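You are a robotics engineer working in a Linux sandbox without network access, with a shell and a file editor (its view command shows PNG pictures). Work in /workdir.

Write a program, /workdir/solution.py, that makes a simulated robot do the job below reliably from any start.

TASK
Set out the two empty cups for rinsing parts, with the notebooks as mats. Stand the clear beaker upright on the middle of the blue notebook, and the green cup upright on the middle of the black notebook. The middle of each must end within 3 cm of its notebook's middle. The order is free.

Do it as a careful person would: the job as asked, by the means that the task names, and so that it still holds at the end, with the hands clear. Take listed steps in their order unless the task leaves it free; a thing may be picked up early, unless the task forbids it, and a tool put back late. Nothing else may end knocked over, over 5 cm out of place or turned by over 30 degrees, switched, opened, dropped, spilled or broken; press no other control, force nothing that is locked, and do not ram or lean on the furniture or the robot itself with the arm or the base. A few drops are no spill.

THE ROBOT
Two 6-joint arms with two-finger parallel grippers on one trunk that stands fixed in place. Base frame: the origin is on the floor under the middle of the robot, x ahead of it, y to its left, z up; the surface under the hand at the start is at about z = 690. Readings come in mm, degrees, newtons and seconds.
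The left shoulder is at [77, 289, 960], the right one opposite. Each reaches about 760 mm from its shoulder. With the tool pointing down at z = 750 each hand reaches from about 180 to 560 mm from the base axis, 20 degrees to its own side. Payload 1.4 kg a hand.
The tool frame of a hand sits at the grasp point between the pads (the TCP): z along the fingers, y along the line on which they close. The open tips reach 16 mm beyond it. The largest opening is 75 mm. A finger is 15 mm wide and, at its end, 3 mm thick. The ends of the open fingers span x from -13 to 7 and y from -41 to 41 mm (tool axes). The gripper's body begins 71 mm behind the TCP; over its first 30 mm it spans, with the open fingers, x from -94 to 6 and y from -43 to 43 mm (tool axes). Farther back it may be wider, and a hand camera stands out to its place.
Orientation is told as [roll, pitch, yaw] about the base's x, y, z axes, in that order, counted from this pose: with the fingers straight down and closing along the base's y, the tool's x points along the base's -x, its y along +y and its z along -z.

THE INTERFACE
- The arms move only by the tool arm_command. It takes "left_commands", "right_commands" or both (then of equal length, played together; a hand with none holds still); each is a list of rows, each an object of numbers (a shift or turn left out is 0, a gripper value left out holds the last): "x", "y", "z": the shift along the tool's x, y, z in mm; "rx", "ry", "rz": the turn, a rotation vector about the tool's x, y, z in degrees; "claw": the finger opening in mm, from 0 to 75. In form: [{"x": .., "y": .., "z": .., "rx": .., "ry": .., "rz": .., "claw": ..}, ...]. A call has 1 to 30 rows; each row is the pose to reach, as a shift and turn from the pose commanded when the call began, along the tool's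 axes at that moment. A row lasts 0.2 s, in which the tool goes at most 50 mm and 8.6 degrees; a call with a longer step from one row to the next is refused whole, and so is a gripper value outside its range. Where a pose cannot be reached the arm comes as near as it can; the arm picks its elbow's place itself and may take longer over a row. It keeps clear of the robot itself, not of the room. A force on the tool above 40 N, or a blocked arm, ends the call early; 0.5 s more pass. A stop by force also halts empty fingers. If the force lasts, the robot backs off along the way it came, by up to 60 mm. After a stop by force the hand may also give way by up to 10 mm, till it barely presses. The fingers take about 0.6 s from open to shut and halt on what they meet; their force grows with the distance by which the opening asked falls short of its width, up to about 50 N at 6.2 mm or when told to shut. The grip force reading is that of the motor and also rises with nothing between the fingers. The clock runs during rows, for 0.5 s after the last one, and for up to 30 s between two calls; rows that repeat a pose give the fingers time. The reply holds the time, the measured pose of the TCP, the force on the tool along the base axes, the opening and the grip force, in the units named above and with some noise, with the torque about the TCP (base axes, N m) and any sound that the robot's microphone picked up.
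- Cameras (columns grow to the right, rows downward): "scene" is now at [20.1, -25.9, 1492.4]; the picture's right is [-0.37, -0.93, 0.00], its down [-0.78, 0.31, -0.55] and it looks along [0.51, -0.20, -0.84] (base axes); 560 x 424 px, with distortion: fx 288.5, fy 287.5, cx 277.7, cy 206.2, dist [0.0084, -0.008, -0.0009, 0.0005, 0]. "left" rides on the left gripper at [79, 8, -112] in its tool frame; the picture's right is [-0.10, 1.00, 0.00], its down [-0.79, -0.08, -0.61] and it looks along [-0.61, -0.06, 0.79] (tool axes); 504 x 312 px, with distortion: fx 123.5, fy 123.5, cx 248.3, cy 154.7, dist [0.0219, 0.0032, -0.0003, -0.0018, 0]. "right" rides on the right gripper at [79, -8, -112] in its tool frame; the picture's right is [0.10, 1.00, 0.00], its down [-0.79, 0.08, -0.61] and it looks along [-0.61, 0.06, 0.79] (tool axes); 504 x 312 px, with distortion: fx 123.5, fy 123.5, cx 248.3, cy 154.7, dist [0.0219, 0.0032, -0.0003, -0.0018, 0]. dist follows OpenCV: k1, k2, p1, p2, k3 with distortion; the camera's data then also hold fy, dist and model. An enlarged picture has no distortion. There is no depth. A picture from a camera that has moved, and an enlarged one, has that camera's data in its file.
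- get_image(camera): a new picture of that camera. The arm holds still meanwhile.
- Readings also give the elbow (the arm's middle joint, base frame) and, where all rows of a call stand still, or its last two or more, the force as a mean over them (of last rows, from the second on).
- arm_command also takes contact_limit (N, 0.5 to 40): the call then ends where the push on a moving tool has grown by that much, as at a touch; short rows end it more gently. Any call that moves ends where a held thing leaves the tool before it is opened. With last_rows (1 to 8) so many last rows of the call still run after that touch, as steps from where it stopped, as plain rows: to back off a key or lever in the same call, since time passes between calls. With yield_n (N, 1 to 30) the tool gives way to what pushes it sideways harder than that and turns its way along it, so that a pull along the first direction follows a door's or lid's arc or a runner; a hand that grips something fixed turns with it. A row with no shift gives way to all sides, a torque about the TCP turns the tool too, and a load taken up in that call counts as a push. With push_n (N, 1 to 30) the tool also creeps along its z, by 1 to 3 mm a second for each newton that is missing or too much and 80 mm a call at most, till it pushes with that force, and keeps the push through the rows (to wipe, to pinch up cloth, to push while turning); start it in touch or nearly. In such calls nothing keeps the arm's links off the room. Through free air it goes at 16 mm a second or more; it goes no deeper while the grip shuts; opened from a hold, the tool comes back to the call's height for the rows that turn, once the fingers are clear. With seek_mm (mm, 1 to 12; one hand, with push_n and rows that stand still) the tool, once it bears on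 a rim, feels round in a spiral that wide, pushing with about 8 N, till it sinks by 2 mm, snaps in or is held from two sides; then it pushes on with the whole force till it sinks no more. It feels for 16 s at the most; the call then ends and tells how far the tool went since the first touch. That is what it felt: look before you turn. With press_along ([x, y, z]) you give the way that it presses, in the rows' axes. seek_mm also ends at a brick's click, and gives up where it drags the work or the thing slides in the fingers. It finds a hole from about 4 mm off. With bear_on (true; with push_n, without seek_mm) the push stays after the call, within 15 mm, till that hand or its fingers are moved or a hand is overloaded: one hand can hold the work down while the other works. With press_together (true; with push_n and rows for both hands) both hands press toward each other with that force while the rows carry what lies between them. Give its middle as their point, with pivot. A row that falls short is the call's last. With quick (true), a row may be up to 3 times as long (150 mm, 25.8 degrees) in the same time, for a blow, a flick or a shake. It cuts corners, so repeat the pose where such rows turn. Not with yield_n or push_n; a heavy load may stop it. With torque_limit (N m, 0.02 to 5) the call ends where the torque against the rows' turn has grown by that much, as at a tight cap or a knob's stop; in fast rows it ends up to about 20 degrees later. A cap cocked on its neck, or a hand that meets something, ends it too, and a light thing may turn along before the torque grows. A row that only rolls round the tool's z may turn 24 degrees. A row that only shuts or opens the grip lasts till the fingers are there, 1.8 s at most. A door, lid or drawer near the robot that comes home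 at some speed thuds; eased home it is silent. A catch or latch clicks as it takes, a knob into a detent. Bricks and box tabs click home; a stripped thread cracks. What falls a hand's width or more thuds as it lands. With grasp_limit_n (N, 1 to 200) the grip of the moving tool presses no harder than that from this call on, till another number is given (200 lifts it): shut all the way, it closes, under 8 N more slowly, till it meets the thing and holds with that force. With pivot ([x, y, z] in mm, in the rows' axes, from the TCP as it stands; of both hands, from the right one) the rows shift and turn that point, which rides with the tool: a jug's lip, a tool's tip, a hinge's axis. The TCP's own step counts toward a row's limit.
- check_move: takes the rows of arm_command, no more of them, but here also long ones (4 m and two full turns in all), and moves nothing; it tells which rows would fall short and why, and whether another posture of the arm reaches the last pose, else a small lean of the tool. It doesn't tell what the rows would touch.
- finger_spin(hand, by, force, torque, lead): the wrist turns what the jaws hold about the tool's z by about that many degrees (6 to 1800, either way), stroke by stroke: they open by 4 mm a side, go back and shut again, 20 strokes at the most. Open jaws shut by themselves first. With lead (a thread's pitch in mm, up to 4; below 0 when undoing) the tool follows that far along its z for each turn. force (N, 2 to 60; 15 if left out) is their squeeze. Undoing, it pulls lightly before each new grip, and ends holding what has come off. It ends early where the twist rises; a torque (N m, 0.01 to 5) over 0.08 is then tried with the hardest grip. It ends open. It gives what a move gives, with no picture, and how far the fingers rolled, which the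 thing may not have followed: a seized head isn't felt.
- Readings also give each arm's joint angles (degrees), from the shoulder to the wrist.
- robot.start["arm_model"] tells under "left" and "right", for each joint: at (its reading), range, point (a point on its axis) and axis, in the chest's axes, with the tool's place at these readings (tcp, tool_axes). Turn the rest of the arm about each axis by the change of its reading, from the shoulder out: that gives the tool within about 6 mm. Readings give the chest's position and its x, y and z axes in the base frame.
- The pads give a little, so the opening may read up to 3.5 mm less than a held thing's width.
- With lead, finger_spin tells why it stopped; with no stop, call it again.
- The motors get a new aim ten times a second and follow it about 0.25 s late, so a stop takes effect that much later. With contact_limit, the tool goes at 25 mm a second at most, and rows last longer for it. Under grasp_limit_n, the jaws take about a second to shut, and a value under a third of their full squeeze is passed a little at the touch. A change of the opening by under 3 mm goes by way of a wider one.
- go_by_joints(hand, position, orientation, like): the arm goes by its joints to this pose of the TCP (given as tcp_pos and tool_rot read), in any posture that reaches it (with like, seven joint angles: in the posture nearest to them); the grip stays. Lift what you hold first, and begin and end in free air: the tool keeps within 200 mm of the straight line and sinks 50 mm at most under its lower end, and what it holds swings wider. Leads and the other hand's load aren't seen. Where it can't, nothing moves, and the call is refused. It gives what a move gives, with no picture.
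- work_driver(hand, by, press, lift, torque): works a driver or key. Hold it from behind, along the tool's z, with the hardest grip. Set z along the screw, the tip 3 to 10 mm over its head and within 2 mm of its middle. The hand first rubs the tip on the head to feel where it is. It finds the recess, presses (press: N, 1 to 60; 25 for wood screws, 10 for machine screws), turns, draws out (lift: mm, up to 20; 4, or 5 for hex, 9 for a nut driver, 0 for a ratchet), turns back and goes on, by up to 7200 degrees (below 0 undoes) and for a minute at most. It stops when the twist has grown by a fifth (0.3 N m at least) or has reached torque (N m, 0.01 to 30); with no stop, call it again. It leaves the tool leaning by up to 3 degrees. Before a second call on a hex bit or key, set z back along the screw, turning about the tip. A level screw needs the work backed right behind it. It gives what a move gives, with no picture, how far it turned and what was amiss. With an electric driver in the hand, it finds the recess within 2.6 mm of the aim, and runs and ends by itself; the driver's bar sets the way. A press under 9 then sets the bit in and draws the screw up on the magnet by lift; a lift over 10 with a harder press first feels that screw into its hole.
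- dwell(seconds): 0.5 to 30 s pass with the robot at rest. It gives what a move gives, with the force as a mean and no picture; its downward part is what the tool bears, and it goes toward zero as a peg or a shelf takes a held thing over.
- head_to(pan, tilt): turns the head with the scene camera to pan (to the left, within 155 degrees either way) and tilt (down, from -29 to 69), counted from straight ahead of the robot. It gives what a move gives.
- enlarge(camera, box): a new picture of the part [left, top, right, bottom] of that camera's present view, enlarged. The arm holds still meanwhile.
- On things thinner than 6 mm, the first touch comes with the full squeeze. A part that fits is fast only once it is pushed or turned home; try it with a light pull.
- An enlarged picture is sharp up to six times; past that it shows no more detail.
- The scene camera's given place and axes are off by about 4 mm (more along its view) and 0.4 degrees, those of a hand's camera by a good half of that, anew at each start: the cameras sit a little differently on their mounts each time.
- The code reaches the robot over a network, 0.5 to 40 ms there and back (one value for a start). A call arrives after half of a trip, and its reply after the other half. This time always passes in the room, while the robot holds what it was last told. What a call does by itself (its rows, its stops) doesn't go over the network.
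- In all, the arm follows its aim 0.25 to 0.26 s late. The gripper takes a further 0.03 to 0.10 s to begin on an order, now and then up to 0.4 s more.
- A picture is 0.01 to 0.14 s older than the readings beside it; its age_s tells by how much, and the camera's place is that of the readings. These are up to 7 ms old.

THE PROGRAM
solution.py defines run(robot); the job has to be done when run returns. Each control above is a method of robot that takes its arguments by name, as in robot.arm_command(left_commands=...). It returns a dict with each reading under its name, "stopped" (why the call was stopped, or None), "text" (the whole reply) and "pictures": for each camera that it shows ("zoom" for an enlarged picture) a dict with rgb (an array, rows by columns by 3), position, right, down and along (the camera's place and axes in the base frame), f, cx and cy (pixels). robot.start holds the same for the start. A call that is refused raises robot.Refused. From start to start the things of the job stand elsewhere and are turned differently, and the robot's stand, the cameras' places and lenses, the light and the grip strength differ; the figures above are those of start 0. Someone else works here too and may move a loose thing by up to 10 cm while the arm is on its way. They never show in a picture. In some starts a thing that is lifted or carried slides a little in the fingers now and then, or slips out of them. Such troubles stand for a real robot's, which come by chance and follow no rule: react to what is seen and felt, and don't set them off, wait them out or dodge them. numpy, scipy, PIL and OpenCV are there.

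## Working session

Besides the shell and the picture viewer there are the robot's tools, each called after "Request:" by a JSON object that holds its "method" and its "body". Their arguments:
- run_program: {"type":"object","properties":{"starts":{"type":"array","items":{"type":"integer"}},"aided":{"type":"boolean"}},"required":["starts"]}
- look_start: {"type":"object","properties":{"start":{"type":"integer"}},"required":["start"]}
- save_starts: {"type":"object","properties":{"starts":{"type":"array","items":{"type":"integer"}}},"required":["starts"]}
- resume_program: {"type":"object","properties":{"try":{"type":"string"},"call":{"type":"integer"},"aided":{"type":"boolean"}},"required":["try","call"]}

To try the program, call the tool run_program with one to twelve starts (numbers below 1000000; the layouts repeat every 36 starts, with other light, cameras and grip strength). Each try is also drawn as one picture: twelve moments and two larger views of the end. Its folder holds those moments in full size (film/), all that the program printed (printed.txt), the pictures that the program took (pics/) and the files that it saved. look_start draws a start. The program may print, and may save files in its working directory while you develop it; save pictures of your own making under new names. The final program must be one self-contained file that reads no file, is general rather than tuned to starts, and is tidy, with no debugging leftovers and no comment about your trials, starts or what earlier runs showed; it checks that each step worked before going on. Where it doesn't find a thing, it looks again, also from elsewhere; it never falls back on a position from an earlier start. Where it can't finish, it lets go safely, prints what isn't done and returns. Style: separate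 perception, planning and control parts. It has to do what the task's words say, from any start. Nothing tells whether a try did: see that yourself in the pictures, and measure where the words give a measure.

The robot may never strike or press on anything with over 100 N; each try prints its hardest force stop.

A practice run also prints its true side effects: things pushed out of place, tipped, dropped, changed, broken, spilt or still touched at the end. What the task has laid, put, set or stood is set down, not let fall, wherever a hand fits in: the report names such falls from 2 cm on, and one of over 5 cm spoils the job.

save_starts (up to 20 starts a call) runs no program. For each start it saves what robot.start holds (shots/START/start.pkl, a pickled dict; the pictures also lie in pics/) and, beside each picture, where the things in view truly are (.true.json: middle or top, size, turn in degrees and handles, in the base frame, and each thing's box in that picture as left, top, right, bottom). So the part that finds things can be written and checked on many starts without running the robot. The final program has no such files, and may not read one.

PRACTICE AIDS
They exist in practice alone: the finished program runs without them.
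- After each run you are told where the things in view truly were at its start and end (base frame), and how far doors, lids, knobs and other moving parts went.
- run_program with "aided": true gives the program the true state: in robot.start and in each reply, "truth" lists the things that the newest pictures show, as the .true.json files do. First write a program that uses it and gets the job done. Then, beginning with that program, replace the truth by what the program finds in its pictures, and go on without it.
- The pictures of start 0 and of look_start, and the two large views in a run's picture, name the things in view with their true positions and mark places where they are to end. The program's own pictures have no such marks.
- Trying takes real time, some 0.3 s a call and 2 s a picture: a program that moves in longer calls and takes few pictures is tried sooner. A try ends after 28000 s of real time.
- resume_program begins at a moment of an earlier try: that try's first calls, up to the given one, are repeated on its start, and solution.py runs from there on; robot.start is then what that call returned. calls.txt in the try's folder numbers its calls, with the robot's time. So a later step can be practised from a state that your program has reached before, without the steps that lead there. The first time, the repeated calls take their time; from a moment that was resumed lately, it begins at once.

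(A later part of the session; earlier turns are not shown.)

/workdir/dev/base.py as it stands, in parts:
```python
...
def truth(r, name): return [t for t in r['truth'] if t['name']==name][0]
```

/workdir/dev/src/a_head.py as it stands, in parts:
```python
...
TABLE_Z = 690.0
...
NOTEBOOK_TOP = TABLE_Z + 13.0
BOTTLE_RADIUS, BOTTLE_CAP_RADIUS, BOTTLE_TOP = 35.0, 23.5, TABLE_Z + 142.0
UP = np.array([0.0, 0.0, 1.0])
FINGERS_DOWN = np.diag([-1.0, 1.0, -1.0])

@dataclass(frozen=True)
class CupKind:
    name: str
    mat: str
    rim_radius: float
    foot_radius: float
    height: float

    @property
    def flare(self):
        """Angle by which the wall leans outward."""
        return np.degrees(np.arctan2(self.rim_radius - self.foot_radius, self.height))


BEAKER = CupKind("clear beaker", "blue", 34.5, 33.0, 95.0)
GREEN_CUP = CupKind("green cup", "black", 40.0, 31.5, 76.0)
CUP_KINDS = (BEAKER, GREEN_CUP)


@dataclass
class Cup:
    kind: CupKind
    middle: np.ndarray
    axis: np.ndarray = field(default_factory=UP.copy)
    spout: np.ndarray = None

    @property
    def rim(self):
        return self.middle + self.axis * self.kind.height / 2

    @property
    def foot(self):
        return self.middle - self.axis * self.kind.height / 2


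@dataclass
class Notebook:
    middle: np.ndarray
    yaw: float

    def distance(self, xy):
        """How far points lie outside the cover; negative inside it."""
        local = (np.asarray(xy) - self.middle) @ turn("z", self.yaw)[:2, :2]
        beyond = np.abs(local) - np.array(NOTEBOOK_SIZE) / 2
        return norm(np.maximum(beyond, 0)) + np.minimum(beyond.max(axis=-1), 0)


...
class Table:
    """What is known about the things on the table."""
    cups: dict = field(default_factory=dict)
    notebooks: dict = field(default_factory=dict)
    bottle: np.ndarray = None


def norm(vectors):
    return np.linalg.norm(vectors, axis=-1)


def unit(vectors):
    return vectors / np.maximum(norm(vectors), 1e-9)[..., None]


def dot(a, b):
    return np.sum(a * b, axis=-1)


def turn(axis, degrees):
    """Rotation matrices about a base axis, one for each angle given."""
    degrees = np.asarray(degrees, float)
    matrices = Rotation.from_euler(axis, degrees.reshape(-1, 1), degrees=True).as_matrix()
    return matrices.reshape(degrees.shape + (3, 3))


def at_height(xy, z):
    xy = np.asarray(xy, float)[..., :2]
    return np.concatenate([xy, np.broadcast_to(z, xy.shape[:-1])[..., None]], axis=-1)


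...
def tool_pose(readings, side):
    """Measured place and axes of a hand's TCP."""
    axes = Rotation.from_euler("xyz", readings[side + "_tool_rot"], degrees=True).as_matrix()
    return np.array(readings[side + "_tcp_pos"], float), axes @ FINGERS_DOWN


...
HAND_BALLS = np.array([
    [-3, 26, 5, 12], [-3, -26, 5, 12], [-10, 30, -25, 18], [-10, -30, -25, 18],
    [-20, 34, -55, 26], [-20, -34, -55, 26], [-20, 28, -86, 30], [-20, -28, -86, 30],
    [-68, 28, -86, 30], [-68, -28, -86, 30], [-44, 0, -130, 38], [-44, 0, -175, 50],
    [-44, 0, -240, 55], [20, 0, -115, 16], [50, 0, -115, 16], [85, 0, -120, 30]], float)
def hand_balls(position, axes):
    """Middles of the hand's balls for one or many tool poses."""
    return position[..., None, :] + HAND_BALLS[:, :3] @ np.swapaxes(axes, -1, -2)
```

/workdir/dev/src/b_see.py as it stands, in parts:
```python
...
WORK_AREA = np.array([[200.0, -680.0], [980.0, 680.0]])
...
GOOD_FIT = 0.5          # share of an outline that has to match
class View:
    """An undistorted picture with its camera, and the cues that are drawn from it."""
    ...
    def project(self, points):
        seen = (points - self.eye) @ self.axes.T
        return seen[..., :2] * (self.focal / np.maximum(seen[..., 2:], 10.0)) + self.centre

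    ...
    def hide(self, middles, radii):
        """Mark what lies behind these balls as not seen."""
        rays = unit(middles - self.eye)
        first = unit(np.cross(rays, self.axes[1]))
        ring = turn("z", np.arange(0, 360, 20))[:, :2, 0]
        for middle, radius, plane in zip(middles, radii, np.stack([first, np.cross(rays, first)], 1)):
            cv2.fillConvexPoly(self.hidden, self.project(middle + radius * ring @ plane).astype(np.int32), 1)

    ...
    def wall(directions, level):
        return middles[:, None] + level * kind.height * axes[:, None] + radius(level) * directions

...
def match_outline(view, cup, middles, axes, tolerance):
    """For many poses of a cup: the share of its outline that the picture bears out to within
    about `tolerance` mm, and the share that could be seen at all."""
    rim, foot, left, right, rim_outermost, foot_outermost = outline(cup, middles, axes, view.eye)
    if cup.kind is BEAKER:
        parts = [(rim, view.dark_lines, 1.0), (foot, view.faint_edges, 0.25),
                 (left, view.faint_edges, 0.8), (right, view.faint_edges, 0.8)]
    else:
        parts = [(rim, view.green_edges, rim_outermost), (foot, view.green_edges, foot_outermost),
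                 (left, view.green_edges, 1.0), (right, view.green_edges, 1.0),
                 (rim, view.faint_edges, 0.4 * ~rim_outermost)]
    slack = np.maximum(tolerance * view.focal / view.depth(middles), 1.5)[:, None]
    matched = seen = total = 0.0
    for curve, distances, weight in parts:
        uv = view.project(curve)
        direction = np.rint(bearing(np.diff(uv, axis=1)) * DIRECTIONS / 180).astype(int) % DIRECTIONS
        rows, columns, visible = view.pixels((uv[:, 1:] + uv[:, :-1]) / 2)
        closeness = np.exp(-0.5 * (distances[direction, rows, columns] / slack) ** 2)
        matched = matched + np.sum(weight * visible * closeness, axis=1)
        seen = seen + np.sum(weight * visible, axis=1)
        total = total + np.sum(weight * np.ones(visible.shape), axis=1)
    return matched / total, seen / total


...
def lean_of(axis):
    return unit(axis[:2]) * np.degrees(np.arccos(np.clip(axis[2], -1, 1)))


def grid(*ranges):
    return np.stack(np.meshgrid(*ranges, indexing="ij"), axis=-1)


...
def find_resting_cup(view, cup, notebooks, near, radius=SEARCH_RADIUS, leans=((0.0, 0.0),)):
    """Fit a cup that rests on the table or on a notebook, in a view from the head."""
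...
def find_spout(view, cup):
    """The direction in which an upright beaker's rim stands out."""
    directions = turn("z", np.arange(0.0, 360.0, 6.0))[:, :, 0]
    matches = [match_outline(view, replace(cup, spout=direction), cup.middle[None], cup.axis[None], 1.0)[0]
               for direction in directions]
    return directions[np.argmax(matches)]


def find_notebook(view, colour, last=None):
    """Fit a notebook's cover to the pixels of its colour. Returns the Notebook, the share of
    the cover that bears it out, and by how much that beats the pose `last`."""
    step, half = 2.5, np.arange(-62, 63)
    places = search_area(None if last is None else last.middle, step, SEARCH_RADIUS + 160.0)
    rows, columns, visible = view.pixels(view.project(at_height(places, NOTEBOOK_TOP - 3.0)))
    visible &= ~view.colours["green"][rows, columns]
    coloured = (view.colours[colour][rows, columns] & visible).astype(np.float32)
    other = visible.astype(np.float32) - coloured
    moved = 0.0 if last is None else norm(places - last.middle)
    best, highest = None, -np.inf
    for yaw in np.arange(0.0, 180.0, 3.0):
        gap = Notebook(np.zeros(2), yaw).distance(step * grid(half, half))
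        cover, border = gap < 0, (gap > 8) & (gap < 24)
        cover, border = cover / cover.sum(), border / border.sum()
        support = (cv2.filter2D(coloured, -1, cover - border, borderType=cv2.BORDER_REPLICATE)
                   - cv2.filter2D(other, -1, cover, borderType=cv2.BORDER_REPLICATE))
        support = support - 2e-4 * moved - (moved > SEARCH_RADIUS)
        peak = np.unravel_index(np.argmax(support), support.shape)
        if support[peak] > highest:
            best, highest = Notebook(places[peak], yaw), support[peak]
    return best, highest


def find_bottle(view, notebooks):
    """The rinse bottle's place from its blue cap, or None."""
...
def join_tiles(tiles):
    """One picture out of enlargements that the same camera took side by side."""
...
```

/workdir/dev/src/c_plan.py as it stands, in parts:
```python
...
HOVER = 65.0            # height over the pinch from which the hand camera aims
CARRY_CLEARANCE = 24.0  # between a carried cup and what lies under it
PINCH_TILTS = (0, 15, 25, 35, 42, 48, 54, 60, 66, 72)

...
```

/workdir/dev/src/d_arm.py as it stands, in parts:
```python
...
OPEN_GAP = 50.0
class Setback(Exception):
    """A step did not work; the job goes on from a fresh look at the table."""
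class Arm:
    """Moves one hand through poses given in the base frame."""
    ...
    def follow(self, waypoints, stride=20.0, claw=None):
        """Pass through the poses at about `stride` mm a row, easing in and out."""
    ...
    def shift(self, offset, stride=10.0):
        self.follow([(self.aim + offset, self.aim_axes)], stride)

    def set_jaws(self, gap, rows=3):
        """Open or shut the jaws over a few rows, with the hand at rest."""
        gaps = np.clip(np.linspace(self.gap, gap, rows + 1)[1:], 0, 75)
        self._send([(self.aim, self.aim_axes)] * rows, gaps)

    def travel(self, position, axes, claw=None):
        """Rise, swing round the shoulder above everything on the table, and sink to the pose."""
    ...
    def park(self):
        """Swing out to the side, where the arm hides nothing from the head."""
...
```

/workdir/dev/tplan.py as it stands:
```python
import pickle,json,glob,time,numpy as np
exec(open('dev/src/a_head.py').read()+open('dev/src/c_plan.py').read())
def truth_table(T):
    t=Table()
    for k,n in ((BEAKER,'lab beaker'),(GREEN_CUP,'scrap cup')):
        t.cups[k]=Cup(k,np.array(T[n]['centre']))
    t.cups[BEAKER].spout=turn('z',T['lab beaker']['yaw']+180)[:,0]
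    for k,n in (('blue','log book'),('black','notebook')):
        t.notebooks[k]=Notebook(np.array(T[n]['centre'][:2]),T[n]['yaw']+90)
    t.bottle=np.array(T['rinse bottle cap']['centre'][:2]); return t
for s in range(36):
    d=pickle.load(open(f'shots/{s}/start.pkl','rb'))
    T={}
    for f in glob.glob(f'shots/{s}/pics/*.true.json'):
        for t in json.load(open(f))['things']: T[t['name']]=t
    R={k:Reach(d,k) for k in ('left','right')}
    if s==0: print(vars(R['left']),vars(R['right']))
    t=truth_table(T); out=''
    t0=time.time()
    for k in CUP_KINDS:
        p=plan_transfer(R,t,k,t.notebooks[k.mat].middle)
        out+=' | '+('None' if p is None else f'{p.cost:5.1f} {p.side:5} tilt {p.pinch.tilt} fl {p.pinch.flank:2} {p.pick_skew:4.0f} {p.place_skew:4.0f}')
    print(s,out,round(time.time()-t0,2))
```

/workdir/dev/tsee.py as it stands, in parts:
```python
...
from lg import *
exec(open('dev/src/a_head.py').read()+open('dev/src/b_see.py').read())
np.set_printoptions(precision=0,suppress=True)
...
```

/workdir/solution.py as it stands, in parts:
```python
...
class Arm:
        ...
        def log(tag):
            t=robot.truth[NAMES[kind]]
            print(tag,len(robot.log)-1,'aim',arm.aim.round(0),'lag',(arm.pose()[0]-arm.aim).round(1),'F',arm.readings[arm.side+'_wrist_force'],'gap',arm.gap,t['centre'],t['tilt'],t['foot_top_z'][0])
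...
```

View /workdir/dev/view.png

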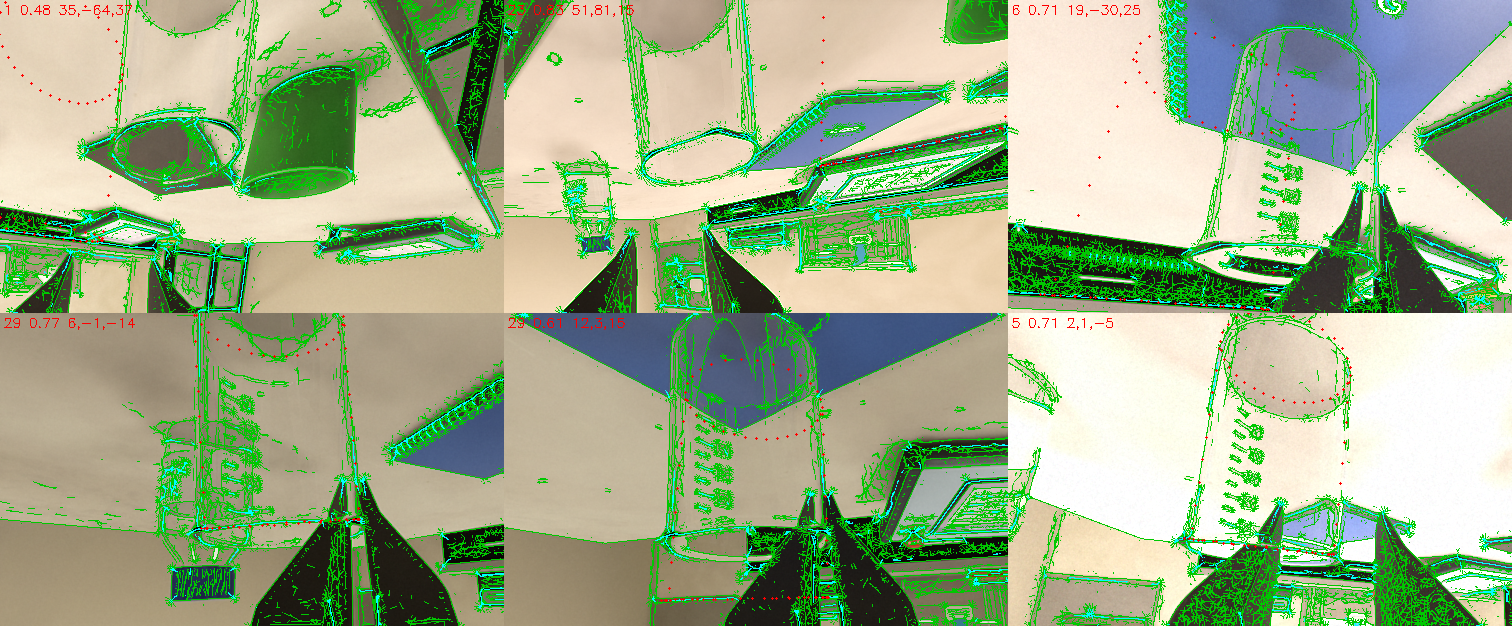

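```bash
cd /workdir; python3 - <<'E'
s=open('dev/src/b_see.py').read()
s=s.replace("""    matched = seen = total = 0.0
""","""    # Seen edge-on, both halves of the rim fall on one line, which may count only once.
    rim_worth = np.interp(np.abs(dot(unit(view.eye - rim.mean(axis=1)), axes)), [0.02, 0.08], [0.5, 1.0])
    matched = seen = total = 0.0
""")
s=s.replace("matched = matched + np.sum(weight * visible * closeness, axis=1)","matched = matched + np.sum(weight * visible * closeness, axis=1) * (rim_worth if curve is rim else 1)")
s=s.replace('''Returns the Notebook, the share of
    the cover that bears it out, and by how much that beats the pose `last`."""''','''Returns the Notebook and the share
    of its cover that bears it out. With `last`, the search keeps near that pose."""''')
s=s.replace("view.project(at_height(places, NOTEBOOK_TOP - 3.0))","view.project(at_height(places, level))")
s=s.replace("""    step, half = 2.5, np.arange(-62, 63)
""","""    step, half = 2.5, np.arange(-62, 63)
    # The shaded edges of the pages look black too, which lowers the middle of what is seen.
    level = NOTEBOOK_TOP if colour == "blue" else (NOTEBOOK_TOP + TABLE_Z) / 2
""")
s+='''def robot_balls(readings):
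    """Middles and radii of balls that cover both arms with some margin."""
    middles, radii = [], []
    for side in SIDES:
        hand = hand_balls(*tool_pose(readings, side))
        forearm = np.linspace(hand[np.argmin(HAND_BALLS[:, 2])], readings[side + "_elbow"], 7)
        middles += [hand, forearm]
        radii += [HAND_BALLS[:, 3] + 18.0, np.full(len(forearm), 70.0)]
    return np.concatenate(middles), np.concatenate(radii)


class Eyes:
    """Takes the pictures and turns them into places."""

    HEAD_POSES = ((0, 57), (-25, 52), (25, 52), (0, 66))

    def __init__(self, robot):
        self.robot = robot
        self.head = None

    def _turn_head(self, pose):
        if pose != self.head:
            self.robot.head_to(pan=pose[0], tilt=pose[1])
            self.head = pose

    def _view(self, camera, points, tiles=1):
        """An enlarged View that takes in the points."""
        whole = View(self.robot.get_image(camera=camera)["pictures"][camera])
        uv = whole.project(points)
        low = np.clip(uv.min(axis=0), 0, whole.size - 40)
        high = np.clip(uv.max(axis=0), low + 40, whole.size)
        cuts = np.linspace(low[0], high[0], tiles + 1)
        boxes = [[int(left), int(low[1]), int(right), int(high[1])] for left, right in zip(cuts, cuts[1:])]
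        return View(join_tiles([self.robot.enlarge(camera=camera, box=box)["pictures"]["zoom"] for box in boxes]))

    def _close_up(self, camera, middle):
        return self._view(camera, middle + 100.0 * np.vstack([np.eye(3), -np.eye(3)]))

    def _overview(self, readings):
        view = self._view("scene", at_height(grid(*WORK_AREA.T).reshape(-1, 2), TABLE_Z), tiles=2)
        view.hide(*robot_balls(readings))
        return view

    def _find_cup(self, view, kind, notebooks, last):
        """Look all over the table for a cup, and confirm the find in a close-up."""
        cup, fit = find_resting_cup(view, Cup(kind, np.zeros(3)), notebooks, None)
        if fit < GOOD_FIT / 2:
            return None
        close = self._close_up("scene", cup.middle)
        cup, fit = find_resting_cup(close, cup, notebooks, cup.middle, 20.0, [lean_of(cup.axis), (0, 0)])
        if fit < GOOD_FIT:
            return None
        if cup.upright:
            cup = replace(cup, axis=UP, middle=cup.middle - UP * kind.foot_radius * norm(cup.axis[:2]))
        return replace(cup, spout=find_spout(close, cup)) if kind is BEAKER else cup

    def survey(self, readings, last):
        """Find everything afresh; what stays missing is looked for from other head poses."""
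        table = Table(bottle=last.bottle)
        for pose in self.HEAD_POSES:
            self._turn_head(pose)
            view = self._overview(readings)
            for kind in CUP_KINDS:
                if kind.mat not in table.notebooks:
                    notebook, support = find_notebook(view, kind.mat)
                    if support > 0.45:
                        table.notebooks[kind.mat] = notebook
            for kind in CUP_KINDS:
                cup = table.cups.get(kind) or self._find_cup(view, kind, table.notebooks, last.cups.get(kind))
                if cup:
                    table.cups[kind] = cup
            self._update_bottle(view, table)
            if len(table.cups) == len(table.notebooks) == len(CUP_KINDS):
                break
        self._turn_head(self.HEAD_POSES[0])
        return table

    def update(self, table, readings, held):
        """Follow what has been moved while a cup is carried; hidden things keep their places."""
        view = self._overview(readings)
        view.hide(np.array([held.rim, held.middle, held.foot]), [held.kind.rim_radius + 12.0] * 3)
        table.cups[held.kind] = held
        for colour, last in table.notebooks.items():
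            notebook, support = find_notebook(view, colour, last)
            if support > 0.2 and norm(notebook.middle - last.middle) > 12.0:
                table.notebooks[colour] = notebook
        for kind, last in table.cups.items():
            if kind is not held.kind:
                cup, fit = find_resting_cup(view, last, table.notebooks, last.middle)
                if fit > GOOD_FIT:
                    table.cups[kind] = cup
        self._update_bottle(view, table)

    @staticmethod
    def _update_bottle(view, table):
        bottle = find_bottle(view, table.notebooks)
        if bottle is not None:
            table.bottle = bottle

    def sight(self, side, cup, reach, lean_spread=4.0):
        """The cup as a hand's camera sees it, in the frame of that arm's readings, or None."""
        found, fit = find_cup_in_space(self._close_up(side, cup.middle), cup, reach, lean_spread)
        return found if fit > GOOD_FIT and norm(found.rim - cup.rim) < 1.5 * reach else None


'''
open('dev/src/b_see.py','w').write(s)

s=open('dev/src/a_head.py').read()
s=s.replace('UP = np.array','SIDES = ("left", "right")\nUP = np.array')
s=s.replace('''        return self.middle - self.axis * self.kind.height / 2
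''','''        return self.middle - self.axis * self.kind.height / 2

    @property
    def upright(self):
        return self.axis[2] > np.cos(np.radians(7.0))
''')
s=s.replace('''    bottle: np.ndarray = None
''','''    bottle: np.ndarray = None

    def miss(self, kind):
        """How far a cup stands from its notebook's middle; infinite unless seen upright."""
        cup, notebook = self.cups.get(kind), self.notebooks.get(kind.mat)
        return norm(cup.middle[:2] - notebook.middle) if cup and notebook and cup.upright else np.inf
''')
open('dev/src/a_head.py','w').write(s)

s=open('dev/src/c_plan.py').read()
s=s[:s.index("@dataclass(frozen=True)\nclass Pinch")]
s=s.replace("CARRY_CLEARANCE = 24.0","CARRY_CLEARANCE = 22.0").replace("PINCH_TILTS = (0, 15, 25, 35, 42, 48, 54, 60, 66, 72)","PINCH_TILTS = (0, 10, 20, 28, 35, 42, 48, 54)")
s+='''@dataclass
class Pinch:
    """A grip on a cup's wall, told in a cup frame: origin at the cup's middle, z toward its
    mouth, x the way that the fingers slant by `tilt`. The wall is pinched on the side `flank`
    of y. `shift` and `twist` make up for the error in the arm's readings, once it is seen."""
    kind: CupKind
    tilt: float
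    flank: int
    shift: np.ndarray = field(default_factory=lambda: np.zeros(3))
    twist: np.ndarray = field(default_factory=lambda: np.eye(3))

    def tool(self, middle, frame):
        """Tool poses for one or many poses of the cup frame."""
        # Slanting fingers span a long chord of the wall: keep it short, and centre it.
        slant = np.radians(self.tilt)
        depth = np.interp(self.tilt, [0, 25, 45, 60], [22, 18, 12, 6])
        behind = depth * np.tan(slant) + 7.0 / np.cos(slant)
        ahead = 16.0 * np.sin(slant) + 9.0 * np.cos(slant)
        radius = self.kind.rim_radius - 3.5 - depth * np.tan(np.radians(self.kind.flare))
        place = np.array([(behind - ahead) / 2, self.flank * radius, self.kind.height / 2 - depth])
        axes = turn("x", -self.flank * self.kind.flare) @ turn("y", -self.tilt) @ FINGERS_DOWN
        return middle + frame @ place + self.shift, frame @ axes @ self.twist

    def corrected(self, expected, seen, heading):
        """This pinch, set so that aiming at the cup `expected` meets the cup `seen`."""
        plain = Pinch(self.kind, self.tilt, self.flank)
        (aimed, aimed_axes), (met, met_axes) = (plain.tool(cup.middle, cup_frame(cup, heading))
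                                                for cup in (expected, seen))
        return replace(self, shift=met - aimed, twist=aimed_axes.T @ met_axes)


def cup_frame(cup, heading):
    """The cup frame of a standing or leaning cup, for one or many headings."""
    lean = lean_of(cup.axis)
    return Rotation.from_rotvec([-lean[1], lean[0], 0.0], degrees=True).as_matrix() @ turn("z", heading)


@dataclass
class Transfer:
    """One arm moving one cup with one pinch.

    Where the cup is held is told by a stance (x, y, skew, heel): the place where it would come
    to stand, the heading of the fingers less the arm's own, and the angle by which the cup is
    tipped back onto its heel, which adds reach."""
    side: str
    reach: Reach
    pinch: Pinch
    table: Table
    pick_heading: float = 0.0
    cost: float = np.inf

    def cup_pose(self, stances, floor):
        """Middles and frames of the cup in these stances, its lowest point at height `floor`."""
        kind, xy = self.pinch.kind, stances[..., :2]
        level = turn("z", self.reach.heading(xy) + stances[..., 2])
        frame = level @ turn("y", -stances[..., 3])
        heel = at_height(xy, floor) - kind.foot_radius * level[..., 0]
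        return heel + frame @ np.array([kind.foot_radius, 0.0, kind.height / 2]), frame

    def carried(self, stances):
        """The cup's poses just clear of the table, and of any notebook near it."""
        gap = np.min([book.distance(stances[..., :2]) for book in self.table.notebooks.values()], axis=0)
        ground = np.interp(gap - self.pinch.kind.foot_radius, [25.0, 55.0], [NOTEBOOK_TOP, TABLE_Z])
        return self.cup_pose(stances, ground + CARRY_CLEARANCE)

    def _obstacles(self):
        """Upright cylinders (place, radius, top) that the hand and its load have to avoid."""
        for kind, cup in self.table.cups.items():
            if kind is not self.pinch.kind:
                lying = norm(cup.axis[:2])
                yield cup.middle[:2], kind.rim_radius + 3.0 + 22.0 * lying, cup.rim[2] + kind.rim_radius * lying
        if self.table.bottle is not None:
            yield self.table.bottle, BOTTLE_RADIUS, BOTTLE_TOP

    def _pose_cost(self, middle, frame):
        """Penalty for holding the cup at these poses: infinite out of reach or in collision."""
        position, axes = self.pinch.tool(middle, frame)
        balls, radii = hand_balls(position, axes), HAND_BALLS[:, 3]
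        room = np.min(balls[..., 2] - radii, axis=-1) - TABLE_Z + 15.0
        for place, radius, top in self._obstacles():
            aside = np.maximum(norm(balls[..., :2] - place) - radius, 0)
            hand = np.min(np.hypot(aside, np.maximum(balls[..., 2] - top, 0)) - radii, axis=-1)
            load = norm(middle[..., :2] - place) - radius - self.pinch.kind.rim_radius
            room = np.minimum(room, np.minimum(hand, load + 12.0))
        cost = (np.maximum(50.0 - room, 0) / 5.0) ** 2
        return np.where((room > 0) & (self.reach.spare(position, axes) > 0), cost, np.inf)

    def plan_pick(self):
        """The cheapest heading for the pinch: its cost and that heading."""
        cup, skews = self.table.cups[self.pinch.kind], np.arange(-90.0, 91.0, 10.0)
        headings = self.reach.heading(cup.middle) + skews
        frames = cup_frame(cup, headings)
        costs = (skews / 25.0) ** 2 + ((self.pinch.tilt - 20.0) / 9.0) ** 2
        for rise in (0.0, HOVER, 2 * HOVER):
            costs = costs + self._pose_cost(cup.middle + rise * UP, frames)
        if cup.spout is not None:
            apart = np.degrees(np.arccos(np.clip(self.pinch.flank * frames[..., 1] @ cup.spout, -1, 1)))
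            costs = costs + np.maximum(65.0 - apart, 0) / 2
        return costs.min(), headings[costs.argmin()]

    def plan_place(self, goal):
        """The cheapest way to stand the cup at `goal`: its cost and that stance."""
        stances = grid(goal[:1], goal[1:2], np.arange(-90.0, 91.0, 10.0), np.arange(0.0, 19.0, 2.0)).reshape(-1, 4)
        spare = self.reach.spare(*self.pinch.tool(*self.carried(stances)))
        costs = (self._pose_cost(*self.cup_pose(stances, NOTEBOOK_TOP)) + (stances[:, 2] / 25.0) ** 2
                 + stances[:, 3] + (stances[:, 3] / 3.0) ** 2 + (np.maximum(30.0 - spare, 0) / 5.0) ** 2)
        costs[spare <= 0] = np.inf
        return costs.min(), stances[costs.argmin()]

    def plan_route(self, start, goal):
        """The cheapest of a fan of arcs between two stances: its cost and its stances."""
        share = np.linspace(0, 1, 31)[:, None]
        sideways = unit(np.array([start[1] - goal[1], goal[0] - start[0], 0.0, 0.0]))
        bulges = np.array(list(product((0, -70, 70, -150, 150, -280, 280), repeat=2)), float)
        bow = 3 * share * (1 - share) * (bulges[:, :1, None] * (1 - share) + bulges[:, 1:, None] * share)
        stances = start + share * (goal - start) + bow * sideways
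        stances[..., 0] = np.maximum(stances[..., 0], min(start[0], goal[0]))  # stay over the table
        costs = self._pose_cost(*self.carried(stances))[:, 1:]
        total = (costs.max(axis=1) + costs.mean(axis=1) + 0.01 * np.abs(bulges).sum(axis=1)
                 + 0.03 * norm(np.diff(stances[..., :2], axis=1)).sum(axis=1))
        return total.min(), stances[total.argmin()]

    def pick_stance(self):
        xy = self.table.cups[self.pinch.kind].middle[:2]
        return np.array([*xy, self.pick_heading - self.reach.heading(xy), 0.0])


def plan_transfer(reaches, table, kind):
    """The cheapest Transfer of a cup onto its notebook, or None."""
    options = []
    for side, tilt, flank in product(reaches, PINCH_TILTS, (1, -1)):
        option = Transfer(side, reaches[side], Pinch(kind, tilt, flank), table)
        pick_cost, option.pick_heading = option.plan_pick()
        place_cost, goal = option.plan_place(table.notebooks[kind.mat].middle)
        option.cost = pick_cost + place_cost
        options.append((option, goal))
    best, lowest = None, np.inf
    for option, goal in sorted(options, key=lambda pair: pair[0].cost):
        if option.cost >= lowest:
            break
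        option.cost += option.plan_route(option.pick_stance(), goal)[0]
        if option.cost < lowest:
            best, lowest = option, option.cost
    return best


def plan_next(reaches, table, kinds):
    """The first Transfer of the cheapest order in which to move these cups, or None."""
    best, lowest = None, np.inf
    for first, *rest in permutations(kinds):
        transfer = plan_transfer(reaches, table, first)
        if transfer is None:
            continue
        placed = Cup(first, at_height(table.notebooks[first.mat].middle, NOTEBOOK_TOP + first.height / 2))
        after = replace(table, cups={**table.cups, first: placed})
        later = [plan_transfer(reaches, after, kind) for kind in rest]
        total = transfer.cost + sum(step.cost if step else 1e4 for step in later)
        if total < lowest:
            best, lowest = transfer, total
    return best


'''
open('dev/src/c_plan.py','w').write(s)

s=open('dev/src/d_arm.py').read()
s=s.replace('''    @property
    def upward_force(self):
        return self.readings[self.side + "_wrist_force"][2]
''','''    @property
    def holding(self):
        return 1.2 < self.gap < 20.0
''')
s=s.replace('''    def set_jaws(''','''    def home_in(self, position, axes):
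        """Move so that the measured pose, which trails the aim, comes to this one."""
        self.follow([(self.aim + position - self.pose()[0], axes)], 10.0)

    def touch_down(self, expected_z):
        """Lower the held cup in small steps until the hand no longer follows its aim.

        Joint friction swamps the force reading and also holds the hand back for a moment, so
        a halt well above `expected_z` has to last longer before it counts."""
        heights = [self.pose()[0][2]]
        while heights[-1] > expected_z - 30.0 and len(heights) < 40:
            self.shift(-4.0 * UP)
            heights.append(self.pose()[0][2])
            steps, lag = (2, 9.0) if heights[-1] < expected_z + 6.0 else (3, 14.0)
            if len(heights) > steps and heights[-1 - steps] - heights[-1] < 2.0 and heights[-1] - self.aim[2] > lag:
                self.shift((heights[-1] - self.aim[2] - 3.0) * UP)
                return
        raise Setback("nothing bears the cup")

    def set_jaws(''')
open('dev/src/d_arm.py','w').write(s)
E
cat > dev/src/e_job.py <<'E'
class Job:
    """Looks, moves one cup, and looks again, until both cups are seen in their places."""

    ROUNDS = 10
    LEG = 130.0          # a carry pauses for a look after this distance
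    WELL_PLACED = 18.0   # a cup farther than this from the notebook's middle is set again
    PLACED = 26.0        # the task's limit, less the error of measuring

    def __init__(self, robot):
        self.robot = robot
        self.arms = {side: Arm(robot, side) for side in SIDES}
        self.eyes = Eyes(robot)
        self.table = Table()

    def run(self):
        set_down = dict.fromkeys(CUP_KINDS, 0)
        self._look()
        for _ in range(self.ROUNDS):
            waiting = [kind for kind in CUP_KINDS
                       if self.table.miss(kind) > (self.WELL_PLACED if set_down[kind] < 2 else self.PLACED)]
            if not waiting:
                break
            seen = [kind for kind in waiting if kind in self.table.cups and kind.mat in self.table.notebooks]
            reaches = {side: arm.reach for side, arm in self.arms.items()}
            transfer = plan_next(reaches, self.table, seen) if seen else None
            if transfer:
                set_down[transfer.pinch.kind] += self._attempt(transfer)
            self._look()
        self._report()

    def _look(self):
        for arm in self.arms.values():
            arm.park()
        self.table = self.eyes.survey(self.robot.dwell(seconds=0.5), self.table)

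    def _attempt(self, transfer):
        """Try one transfer and end with the hand empty. Tells whether it went through."""
        arm = self.arms[transfer.side]
        try:
            self._pick(arm, transfer)
            self._carry(arm, transfer)
            return True
        except Setback as setback:
            print(f"{transfer.pinch.kind.name}: {setback}")
            return False
        finally:
            self._let_go(arm)

    def _pick(self, arm, transfer):
        """Close in on the cup under the hand camera's eye, and pinch its wall."""
        cup, heading = self.table.cups[transfer.pinch.kind], transfer.pick_heading

        def above(rise):
            return transfer.pinch.tool(cup.middle + rise * cup.axis, cup_frame(cup, heading))

        arm.travel(*above(HOVER), claw=OPEN_GAP)
        seen = cup
        for reach, rise in ((26.0, 45.0), (10.0, 0.0)):
            seen = self.eyes.sight(arm.side, seen, reach)
            if seen is None:
                raise Setback("it is not where it was seen")
            transfer.pinch = transfer.pinch.corrected(cup, seen, heading)
            arm.home_in(*above(rise))
        if norm(arm.pose()[0] - above(0.0)[0]) > 3.0:
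            arm.home_in(*above(0.0))
        if norm(arm.pose()[0] - above(0.0)[0]) > 8.0:
            raise Setback("the fingers did not get down over its wall")
        arm.set_jaws(0.0, rows=5)
        if not arm.holding:
            raise Setback("the fingers missed its wall")
        transfer.pinch.shift[2] += arm.pose()[0][2] - above(0.0)[0][2]

    def _carry(self, arm, transfer):
        """Bring the cup over its notebook, leg by leg, looking at the table between the legs."""
        kind = transfer.pinch.kind
        origin = stance = transfer.pick_stance()
        self._hold_at(arm, transfer, stance[None])
        for _ in range(10):
            middle, frame = transfer.carried(stance)
            self.eyes.update(self.table, arm.readings, Cup(kind, middle, frame[:, 2]))
            goal = self.table.notebooks[kind.mat].middle
            self.eyes.sight(arm.side, Cup(kind, middle + transfer.pinch.shift, frame[:, 2]), 12.0, 8.0)
            if norm(goal - stance[:2]) < 1.0:
                return
            place_cost, last = transfer.plan_place(goal)
            route_cost, route = transfer.plan_route(stance, last)
            if np.isinf(place_cost + route_cost):
                break
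            covered = np.cumsum(norm(np.diff(route[:, :2], axis=0)))
            leg = route[1:][covered <= covered[-1] / np.ceil(covered[-1] / self.LEG) + 5.0]
            self._hold_at(arm, transfer, leg)
            stance = leg[-1]
        route_cost, route = transfer.plan_route(stance, origin)
        if np.isfinite(route_cost):
            self._hold_at(arm, transfer, route[1:])
        raise Setback("this grip does not get it to its notebook")

    @staticmethod
    def _hold_at(arm, transfer, stances):
        """Move the held cup through the stances, and make up for the arm's sag at the end."""
        positions, axes = transfer.pinch.tool(*transfer.carried(stances))
        arm.follow(list(zip(positions + 3.0 * UP, axes)), 12.0)
        sag = positions[-1, 2] - arm.pose()[0][2]
        if sag > 6.0:
            arm.shift(sag * UP)
        if not arm.holding:
            raise Setback("it slipped out of the fingers")

    @staticmethod
    def _let_go(arm):
        """Set down what the hand holds, and rise straight out of the cup."""
        if arm.holding:
            arm.touch_down(arm.pose()[0][2] - CARRY_CLEARANCE)
            arm.set_jaws(OPEN_GAP, rows=6)
        arm.shift(55.0 * UP)

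    def _report(self):
        for kind in CUP_KINDS:
            miss = self.table.miss(kind)
            if miss <= self.PLACED:
                print(f"Done: the {kind.name} stands {miss:.0f} mm from the {kind.mat} notebook's middle.")
            else:
                print(f"Not done: the {kind.name} is not seen upright on the {kind.mat} notebook's middle.")


def run(robot):
    Job(robot).run()
E
cat >> dev/src/z_log.py <<'E'
_NAMES={BEAKER:'lab beaker',GREEN_CUP:'scrap cup'}
def _I(v): return ','.join('%d'%round(x) for x in np.atleast_1d(v))
def _hook(cls, name, after):
    f = getattr(cls, name)
    def g(self, *a, **k):
        r = f(self, *a, **k); after(self, r, *a, **k); return r
    setattr(cls, name, g)
_state = {}
def _tab(t): return ' '.join([f'{k.name[:1]}:{_I(c.middle)}/{_I(lean_of(c.axis))}' for k, c in t.cups.items()] + [f'{k}:{_I(b.middle)}' for k, b in t.notebooks.items()] + ['bot:' + ('None' if t.bottle is None else _I(t.bottle))])
_hook(Eyes, 'survey', lambda s, r, *a: print('survey', len(s.robot.log) - 1, _tab(r)))
_hook(Eyes, 'update', lambda s, r, t, *a: print('update', len(s.robot.log) - 1, _tab(t)))
_fcs = find_cup_in_space
def find_cup_in_space(view, cup, *a):
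    c, q = _fcs(view, cup, *a); print('  sight', _I(c.rim - cup.rim), 'lean', _I(lean_of(c.axis)), 'q %.2f' % q); return c, q
_pn = plan_next
def plan_next(*a):
    t = _pn(*a)
    if t: _state['kind'] = t.pinch.kind; print('PLAN', t.pinch.kind.name, t.side, t.pinch.tilt, t.pinch.flank, 'cost %.0f' % t.cost)
    return t
def _sent(s, r, *a, **k):
    e = s.robot.log[-1]; t = s.robot.truth.get(_NAMES.get(_state.get('kind')))
    if 'travel' in e['stack']: return
    print('  ', len(s.robot.log) - 1, [n for n in e['stack'] if n not in ('_send', 'g', 'follow', 'shift', 'call')][0], 'aim', _I(s.aim), 'lag', _I(s.pose()[0] - s.aim), 'gap', s.gap, *((_I(t['centre']), 'tilt', t['tilt']) if t else ()))
_hook(Arm, '_send', _sent)
E
cat > dev/build.sh <<'E'
cd /workdir; cat dev/src/{a_head,b_see,c_plan,d_arm,e_job}.py > dev/final.py
if [ "$1" = final ]; then cp dev/final.py solution.py; else cat dev/final.py dev/src/z_log.py $1 > solution.py; fi
python3 -c "import solution"
E
bash dev/build.sh; python3 - <<'E'
s=open('/workdir/dev/tplan.py').read()
s=s.replace("open('dev/src/a_head.py').read()+open('dev/src/c_plan.py').read()","open('dev/final.py').read()").replace("    if s==0: print(vars(R['left']),vars(R['right']))\n","")
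s=s.replace("plan_transfer(R,t,k,t.notebooks[k.mat].middle)","plan_transfer(R,t,k)").replace("{p.pick_skew:4.0f} {p.place_skew:4.0f}","{p.pick_stance()[2]:4.0f} {p.plan_place(t.notebooks[k.mat].middle)[1][2:]}")
open('/workdir/dev/tplan.py','w').write(s)
E
python3 dev/tplan.py | sed -n '1,3p;13,14p;24p;27p;31p;36p'
```

```text
0  |   8.5 right tilt 28 fl  1    0 [20.  0.] |  12.4 left  tilt 35 fl  1    0 [20.  0.] 0.35
1  |  22.9 right tilt 48 fl -1    0 [-10.   0.] |   7.9 left  tilt 35 fl  1    0 [0. 0.] 0.34
2  |   8.9 right tilt 28 fl  1   20 [10.  0.] |   5.8 left  tilt 20 fl  1    0 [0. 0.] 0.36
12  |  10.5 right tilt 20 fl -1  -10 [0. 0.] |   7.8 right tilt 28 fl -1   20 [-10.   0.] 0.3
13  |  21.4 right tilt 54 fl -1    0 [-10.   0.] |  20.8 left  tilt 48 fl  1    0 [20.  2.] 0.28
23  |  26.0 left  tilt 54 fl -1    0 [-10.   0.] |  24.1 left  tilt 48 fl  1    0 [20.  2.] 0.26
26  |  14.2 right tilt 35 fl  1    0 [10.  2.] |  28.0 left  tilt 54 fl -1   10 [-20.   0.] 0.27
30  |  46.6 right tilt 54 fl  1    0 [10.  8.] |  23.7 right tilt 54 fl  1    0 [20.  0.] 0.25
35  |   6.9 right tilt 28 fl  1    0 [0. 0.] |  33.1 right tilt 54 fl  1    0 [20.  4.] 0.25
```

Request:
{"method": "run_program", "body": {"starts": [1,30,35], "aided": true}}

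```text
start 1: the program ran to its end; ended at 119 s after 113 calls; force stops 0; side effects: none; picture: runs/007_start1/film.png
truly, at the start (base frame, mm): lab beaker middle [400.0, -139.0, 737.0], turned -137.0 degrees; log book middle [718.0, -320.0, 696.0], turned 83.0 degrees; scrap cup middle [408.0, 7.0, 728.0], turned 9.0 degrees; notebook middle [579.0, 4.0, 696.0], turned -20.0 degrees; rinse bottle cap middle [500.0, -542.0, 819.0], turned -90.0 degrees; rinse bottle middle [500.0, -542.0, 758.0], turned -90.0 degrees
truly, at the end (base frame, mm): lab beaker middle [731.0, -317.0, 750.0], turned 179.0 degrees; log book middle [718.0, -320.0, 696.0], turned 83.0 degrees; scrap cup middle [582.0, -9.0, 741.0], turned 7.0 degrees; notebook middle [579.0, 4.0, 696.0], turned -20.0 degrees; rinse bottle cap middle [500.0, -542.0, 819.0], turned -90.0 degrees; rinse bottle middle [500.0, -542.0, 758.0], turned -90.0 degrees; teaching panel stop button middle [557.0, 670.0, 772.0], slid to 0.0 (shut 0.0, open 5.0); teaching panel middle [497.0, 772.0, 730.0], turned -86.0 degrees
truly, parts that move: teaching panel stop button slides from 0 (shut) to 5 (open) mm: 0 at the start, 0 to 0 on the way, 0 at the end

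start 30: the program ran to its end; ended at 126 s after 120 calls; force stops 0; side effects: none; picture: runs/007_start30/film.png
truly, at the start (base frame, mm): lab beaker middle [410.0, -176.0, 737.0], turned 138.0 degrees; log book middle [777.0, -338.0, 696.0], turned 173.0 degrees; scrap cup middle [419.0, 38.0, 728.0], turned -78.0 degrees; notebook middle [680.0, -20.0, 696.0], turned 178.0 degrees; rinse bottle cap middle [500.0, -526.0, 819.0], turned -90.0 degrees; rinse bottle middle [500.0, -526.0, 758.0], turned -90.0 degrees
truly, at the end (base frame, mm): lab beaker middle [779.0, -331.0, 750.0], turned 138.0 degrees; log book middle [777.0, -338.0, 696.0], turned 173.0 degrees; scrap cup middle [682.0, -11.0, 741.0], turned -124.0 degrees; notebook middle [680.0, -20.0, 696.0], turned 178.0 degrees; rinse bottle cap middle [500.0, -526.0, 819.0], turned -90.0 degrees; rinse bottle middle [500.0, -526.0, 758.0], turned -90.0 degrees; teaching panel stop button middle [556.0, 620.0, 772.0], slid to 0.0 (shut 0.0, open 5.0); teaching panel middle [497.0, 722.0, 730.0], turned -86.0 degrees
truly, parts that move: teaching panel stop button slides from 0 (shut) to 5 (open) mm: 0 at the start, 0 to 0 on the way, 0 at the end; spare teaching panel stop button slides from 0 (shut) to 5 (open) mm: 0 at the start, 0 to 0 on the way, 0 at the end

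start 35: the program ran to its end; ended at 135 s after 124 calls; force stops 0; side effects: none; picture: runs/007_start35/film.png
truly, at the start (base frame, mm): lab beaker middle [477.0, -209.0, 737.0], turned 12.0 degrees; log book middle [617.0, -359.0, 696.0], turned 89.0 degrees; scrap cup middle [409.0, -52.0, 728.0], turned -77.0 degrees; notebook middle [726.0, -95.0, 696.0], turned -84.0 degrees; rinse bottle cap middle [500.0, -595.0, 819.0], turned -90.0 degrees
truly, at the end (base frame, mm): lab beaker middle [618.0, -348.0, 750.0], turned 0.0 degrees; log book middle [617.0, -359.0, 696.0], turned 89.0 degrees; scrap cup middle [733.0, -88.0, 741.0], turned -125.0 degrees; notebook middle [726.0, -95.0, 696.0], turned -84.0 degrees; rinse bottle cap middle [500.0, -595.0, 819.0], turned -90.0 degrees; rinse bottle middle [500.0, -595.0, 758.0], turned -90.0 degrees; teaching panel stop button middle [557.0, 620.0, 772.0], slid to 0.0 (shut 0.0, open 5.0); teaching panel middle [497.0, 722.0, 730.0], turned -86.0 degrees
truly, parts that move: teaching panel stop button slides from 0 (shut) to 5 (open) mm: 0 at the start, 0 to 0 on the way, 0 at the end; spare teaching panel stop button slides from 0 (shut) to 5 (open) mm: 0 at the start, 0 to 0 on the way, 0 at the end
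```

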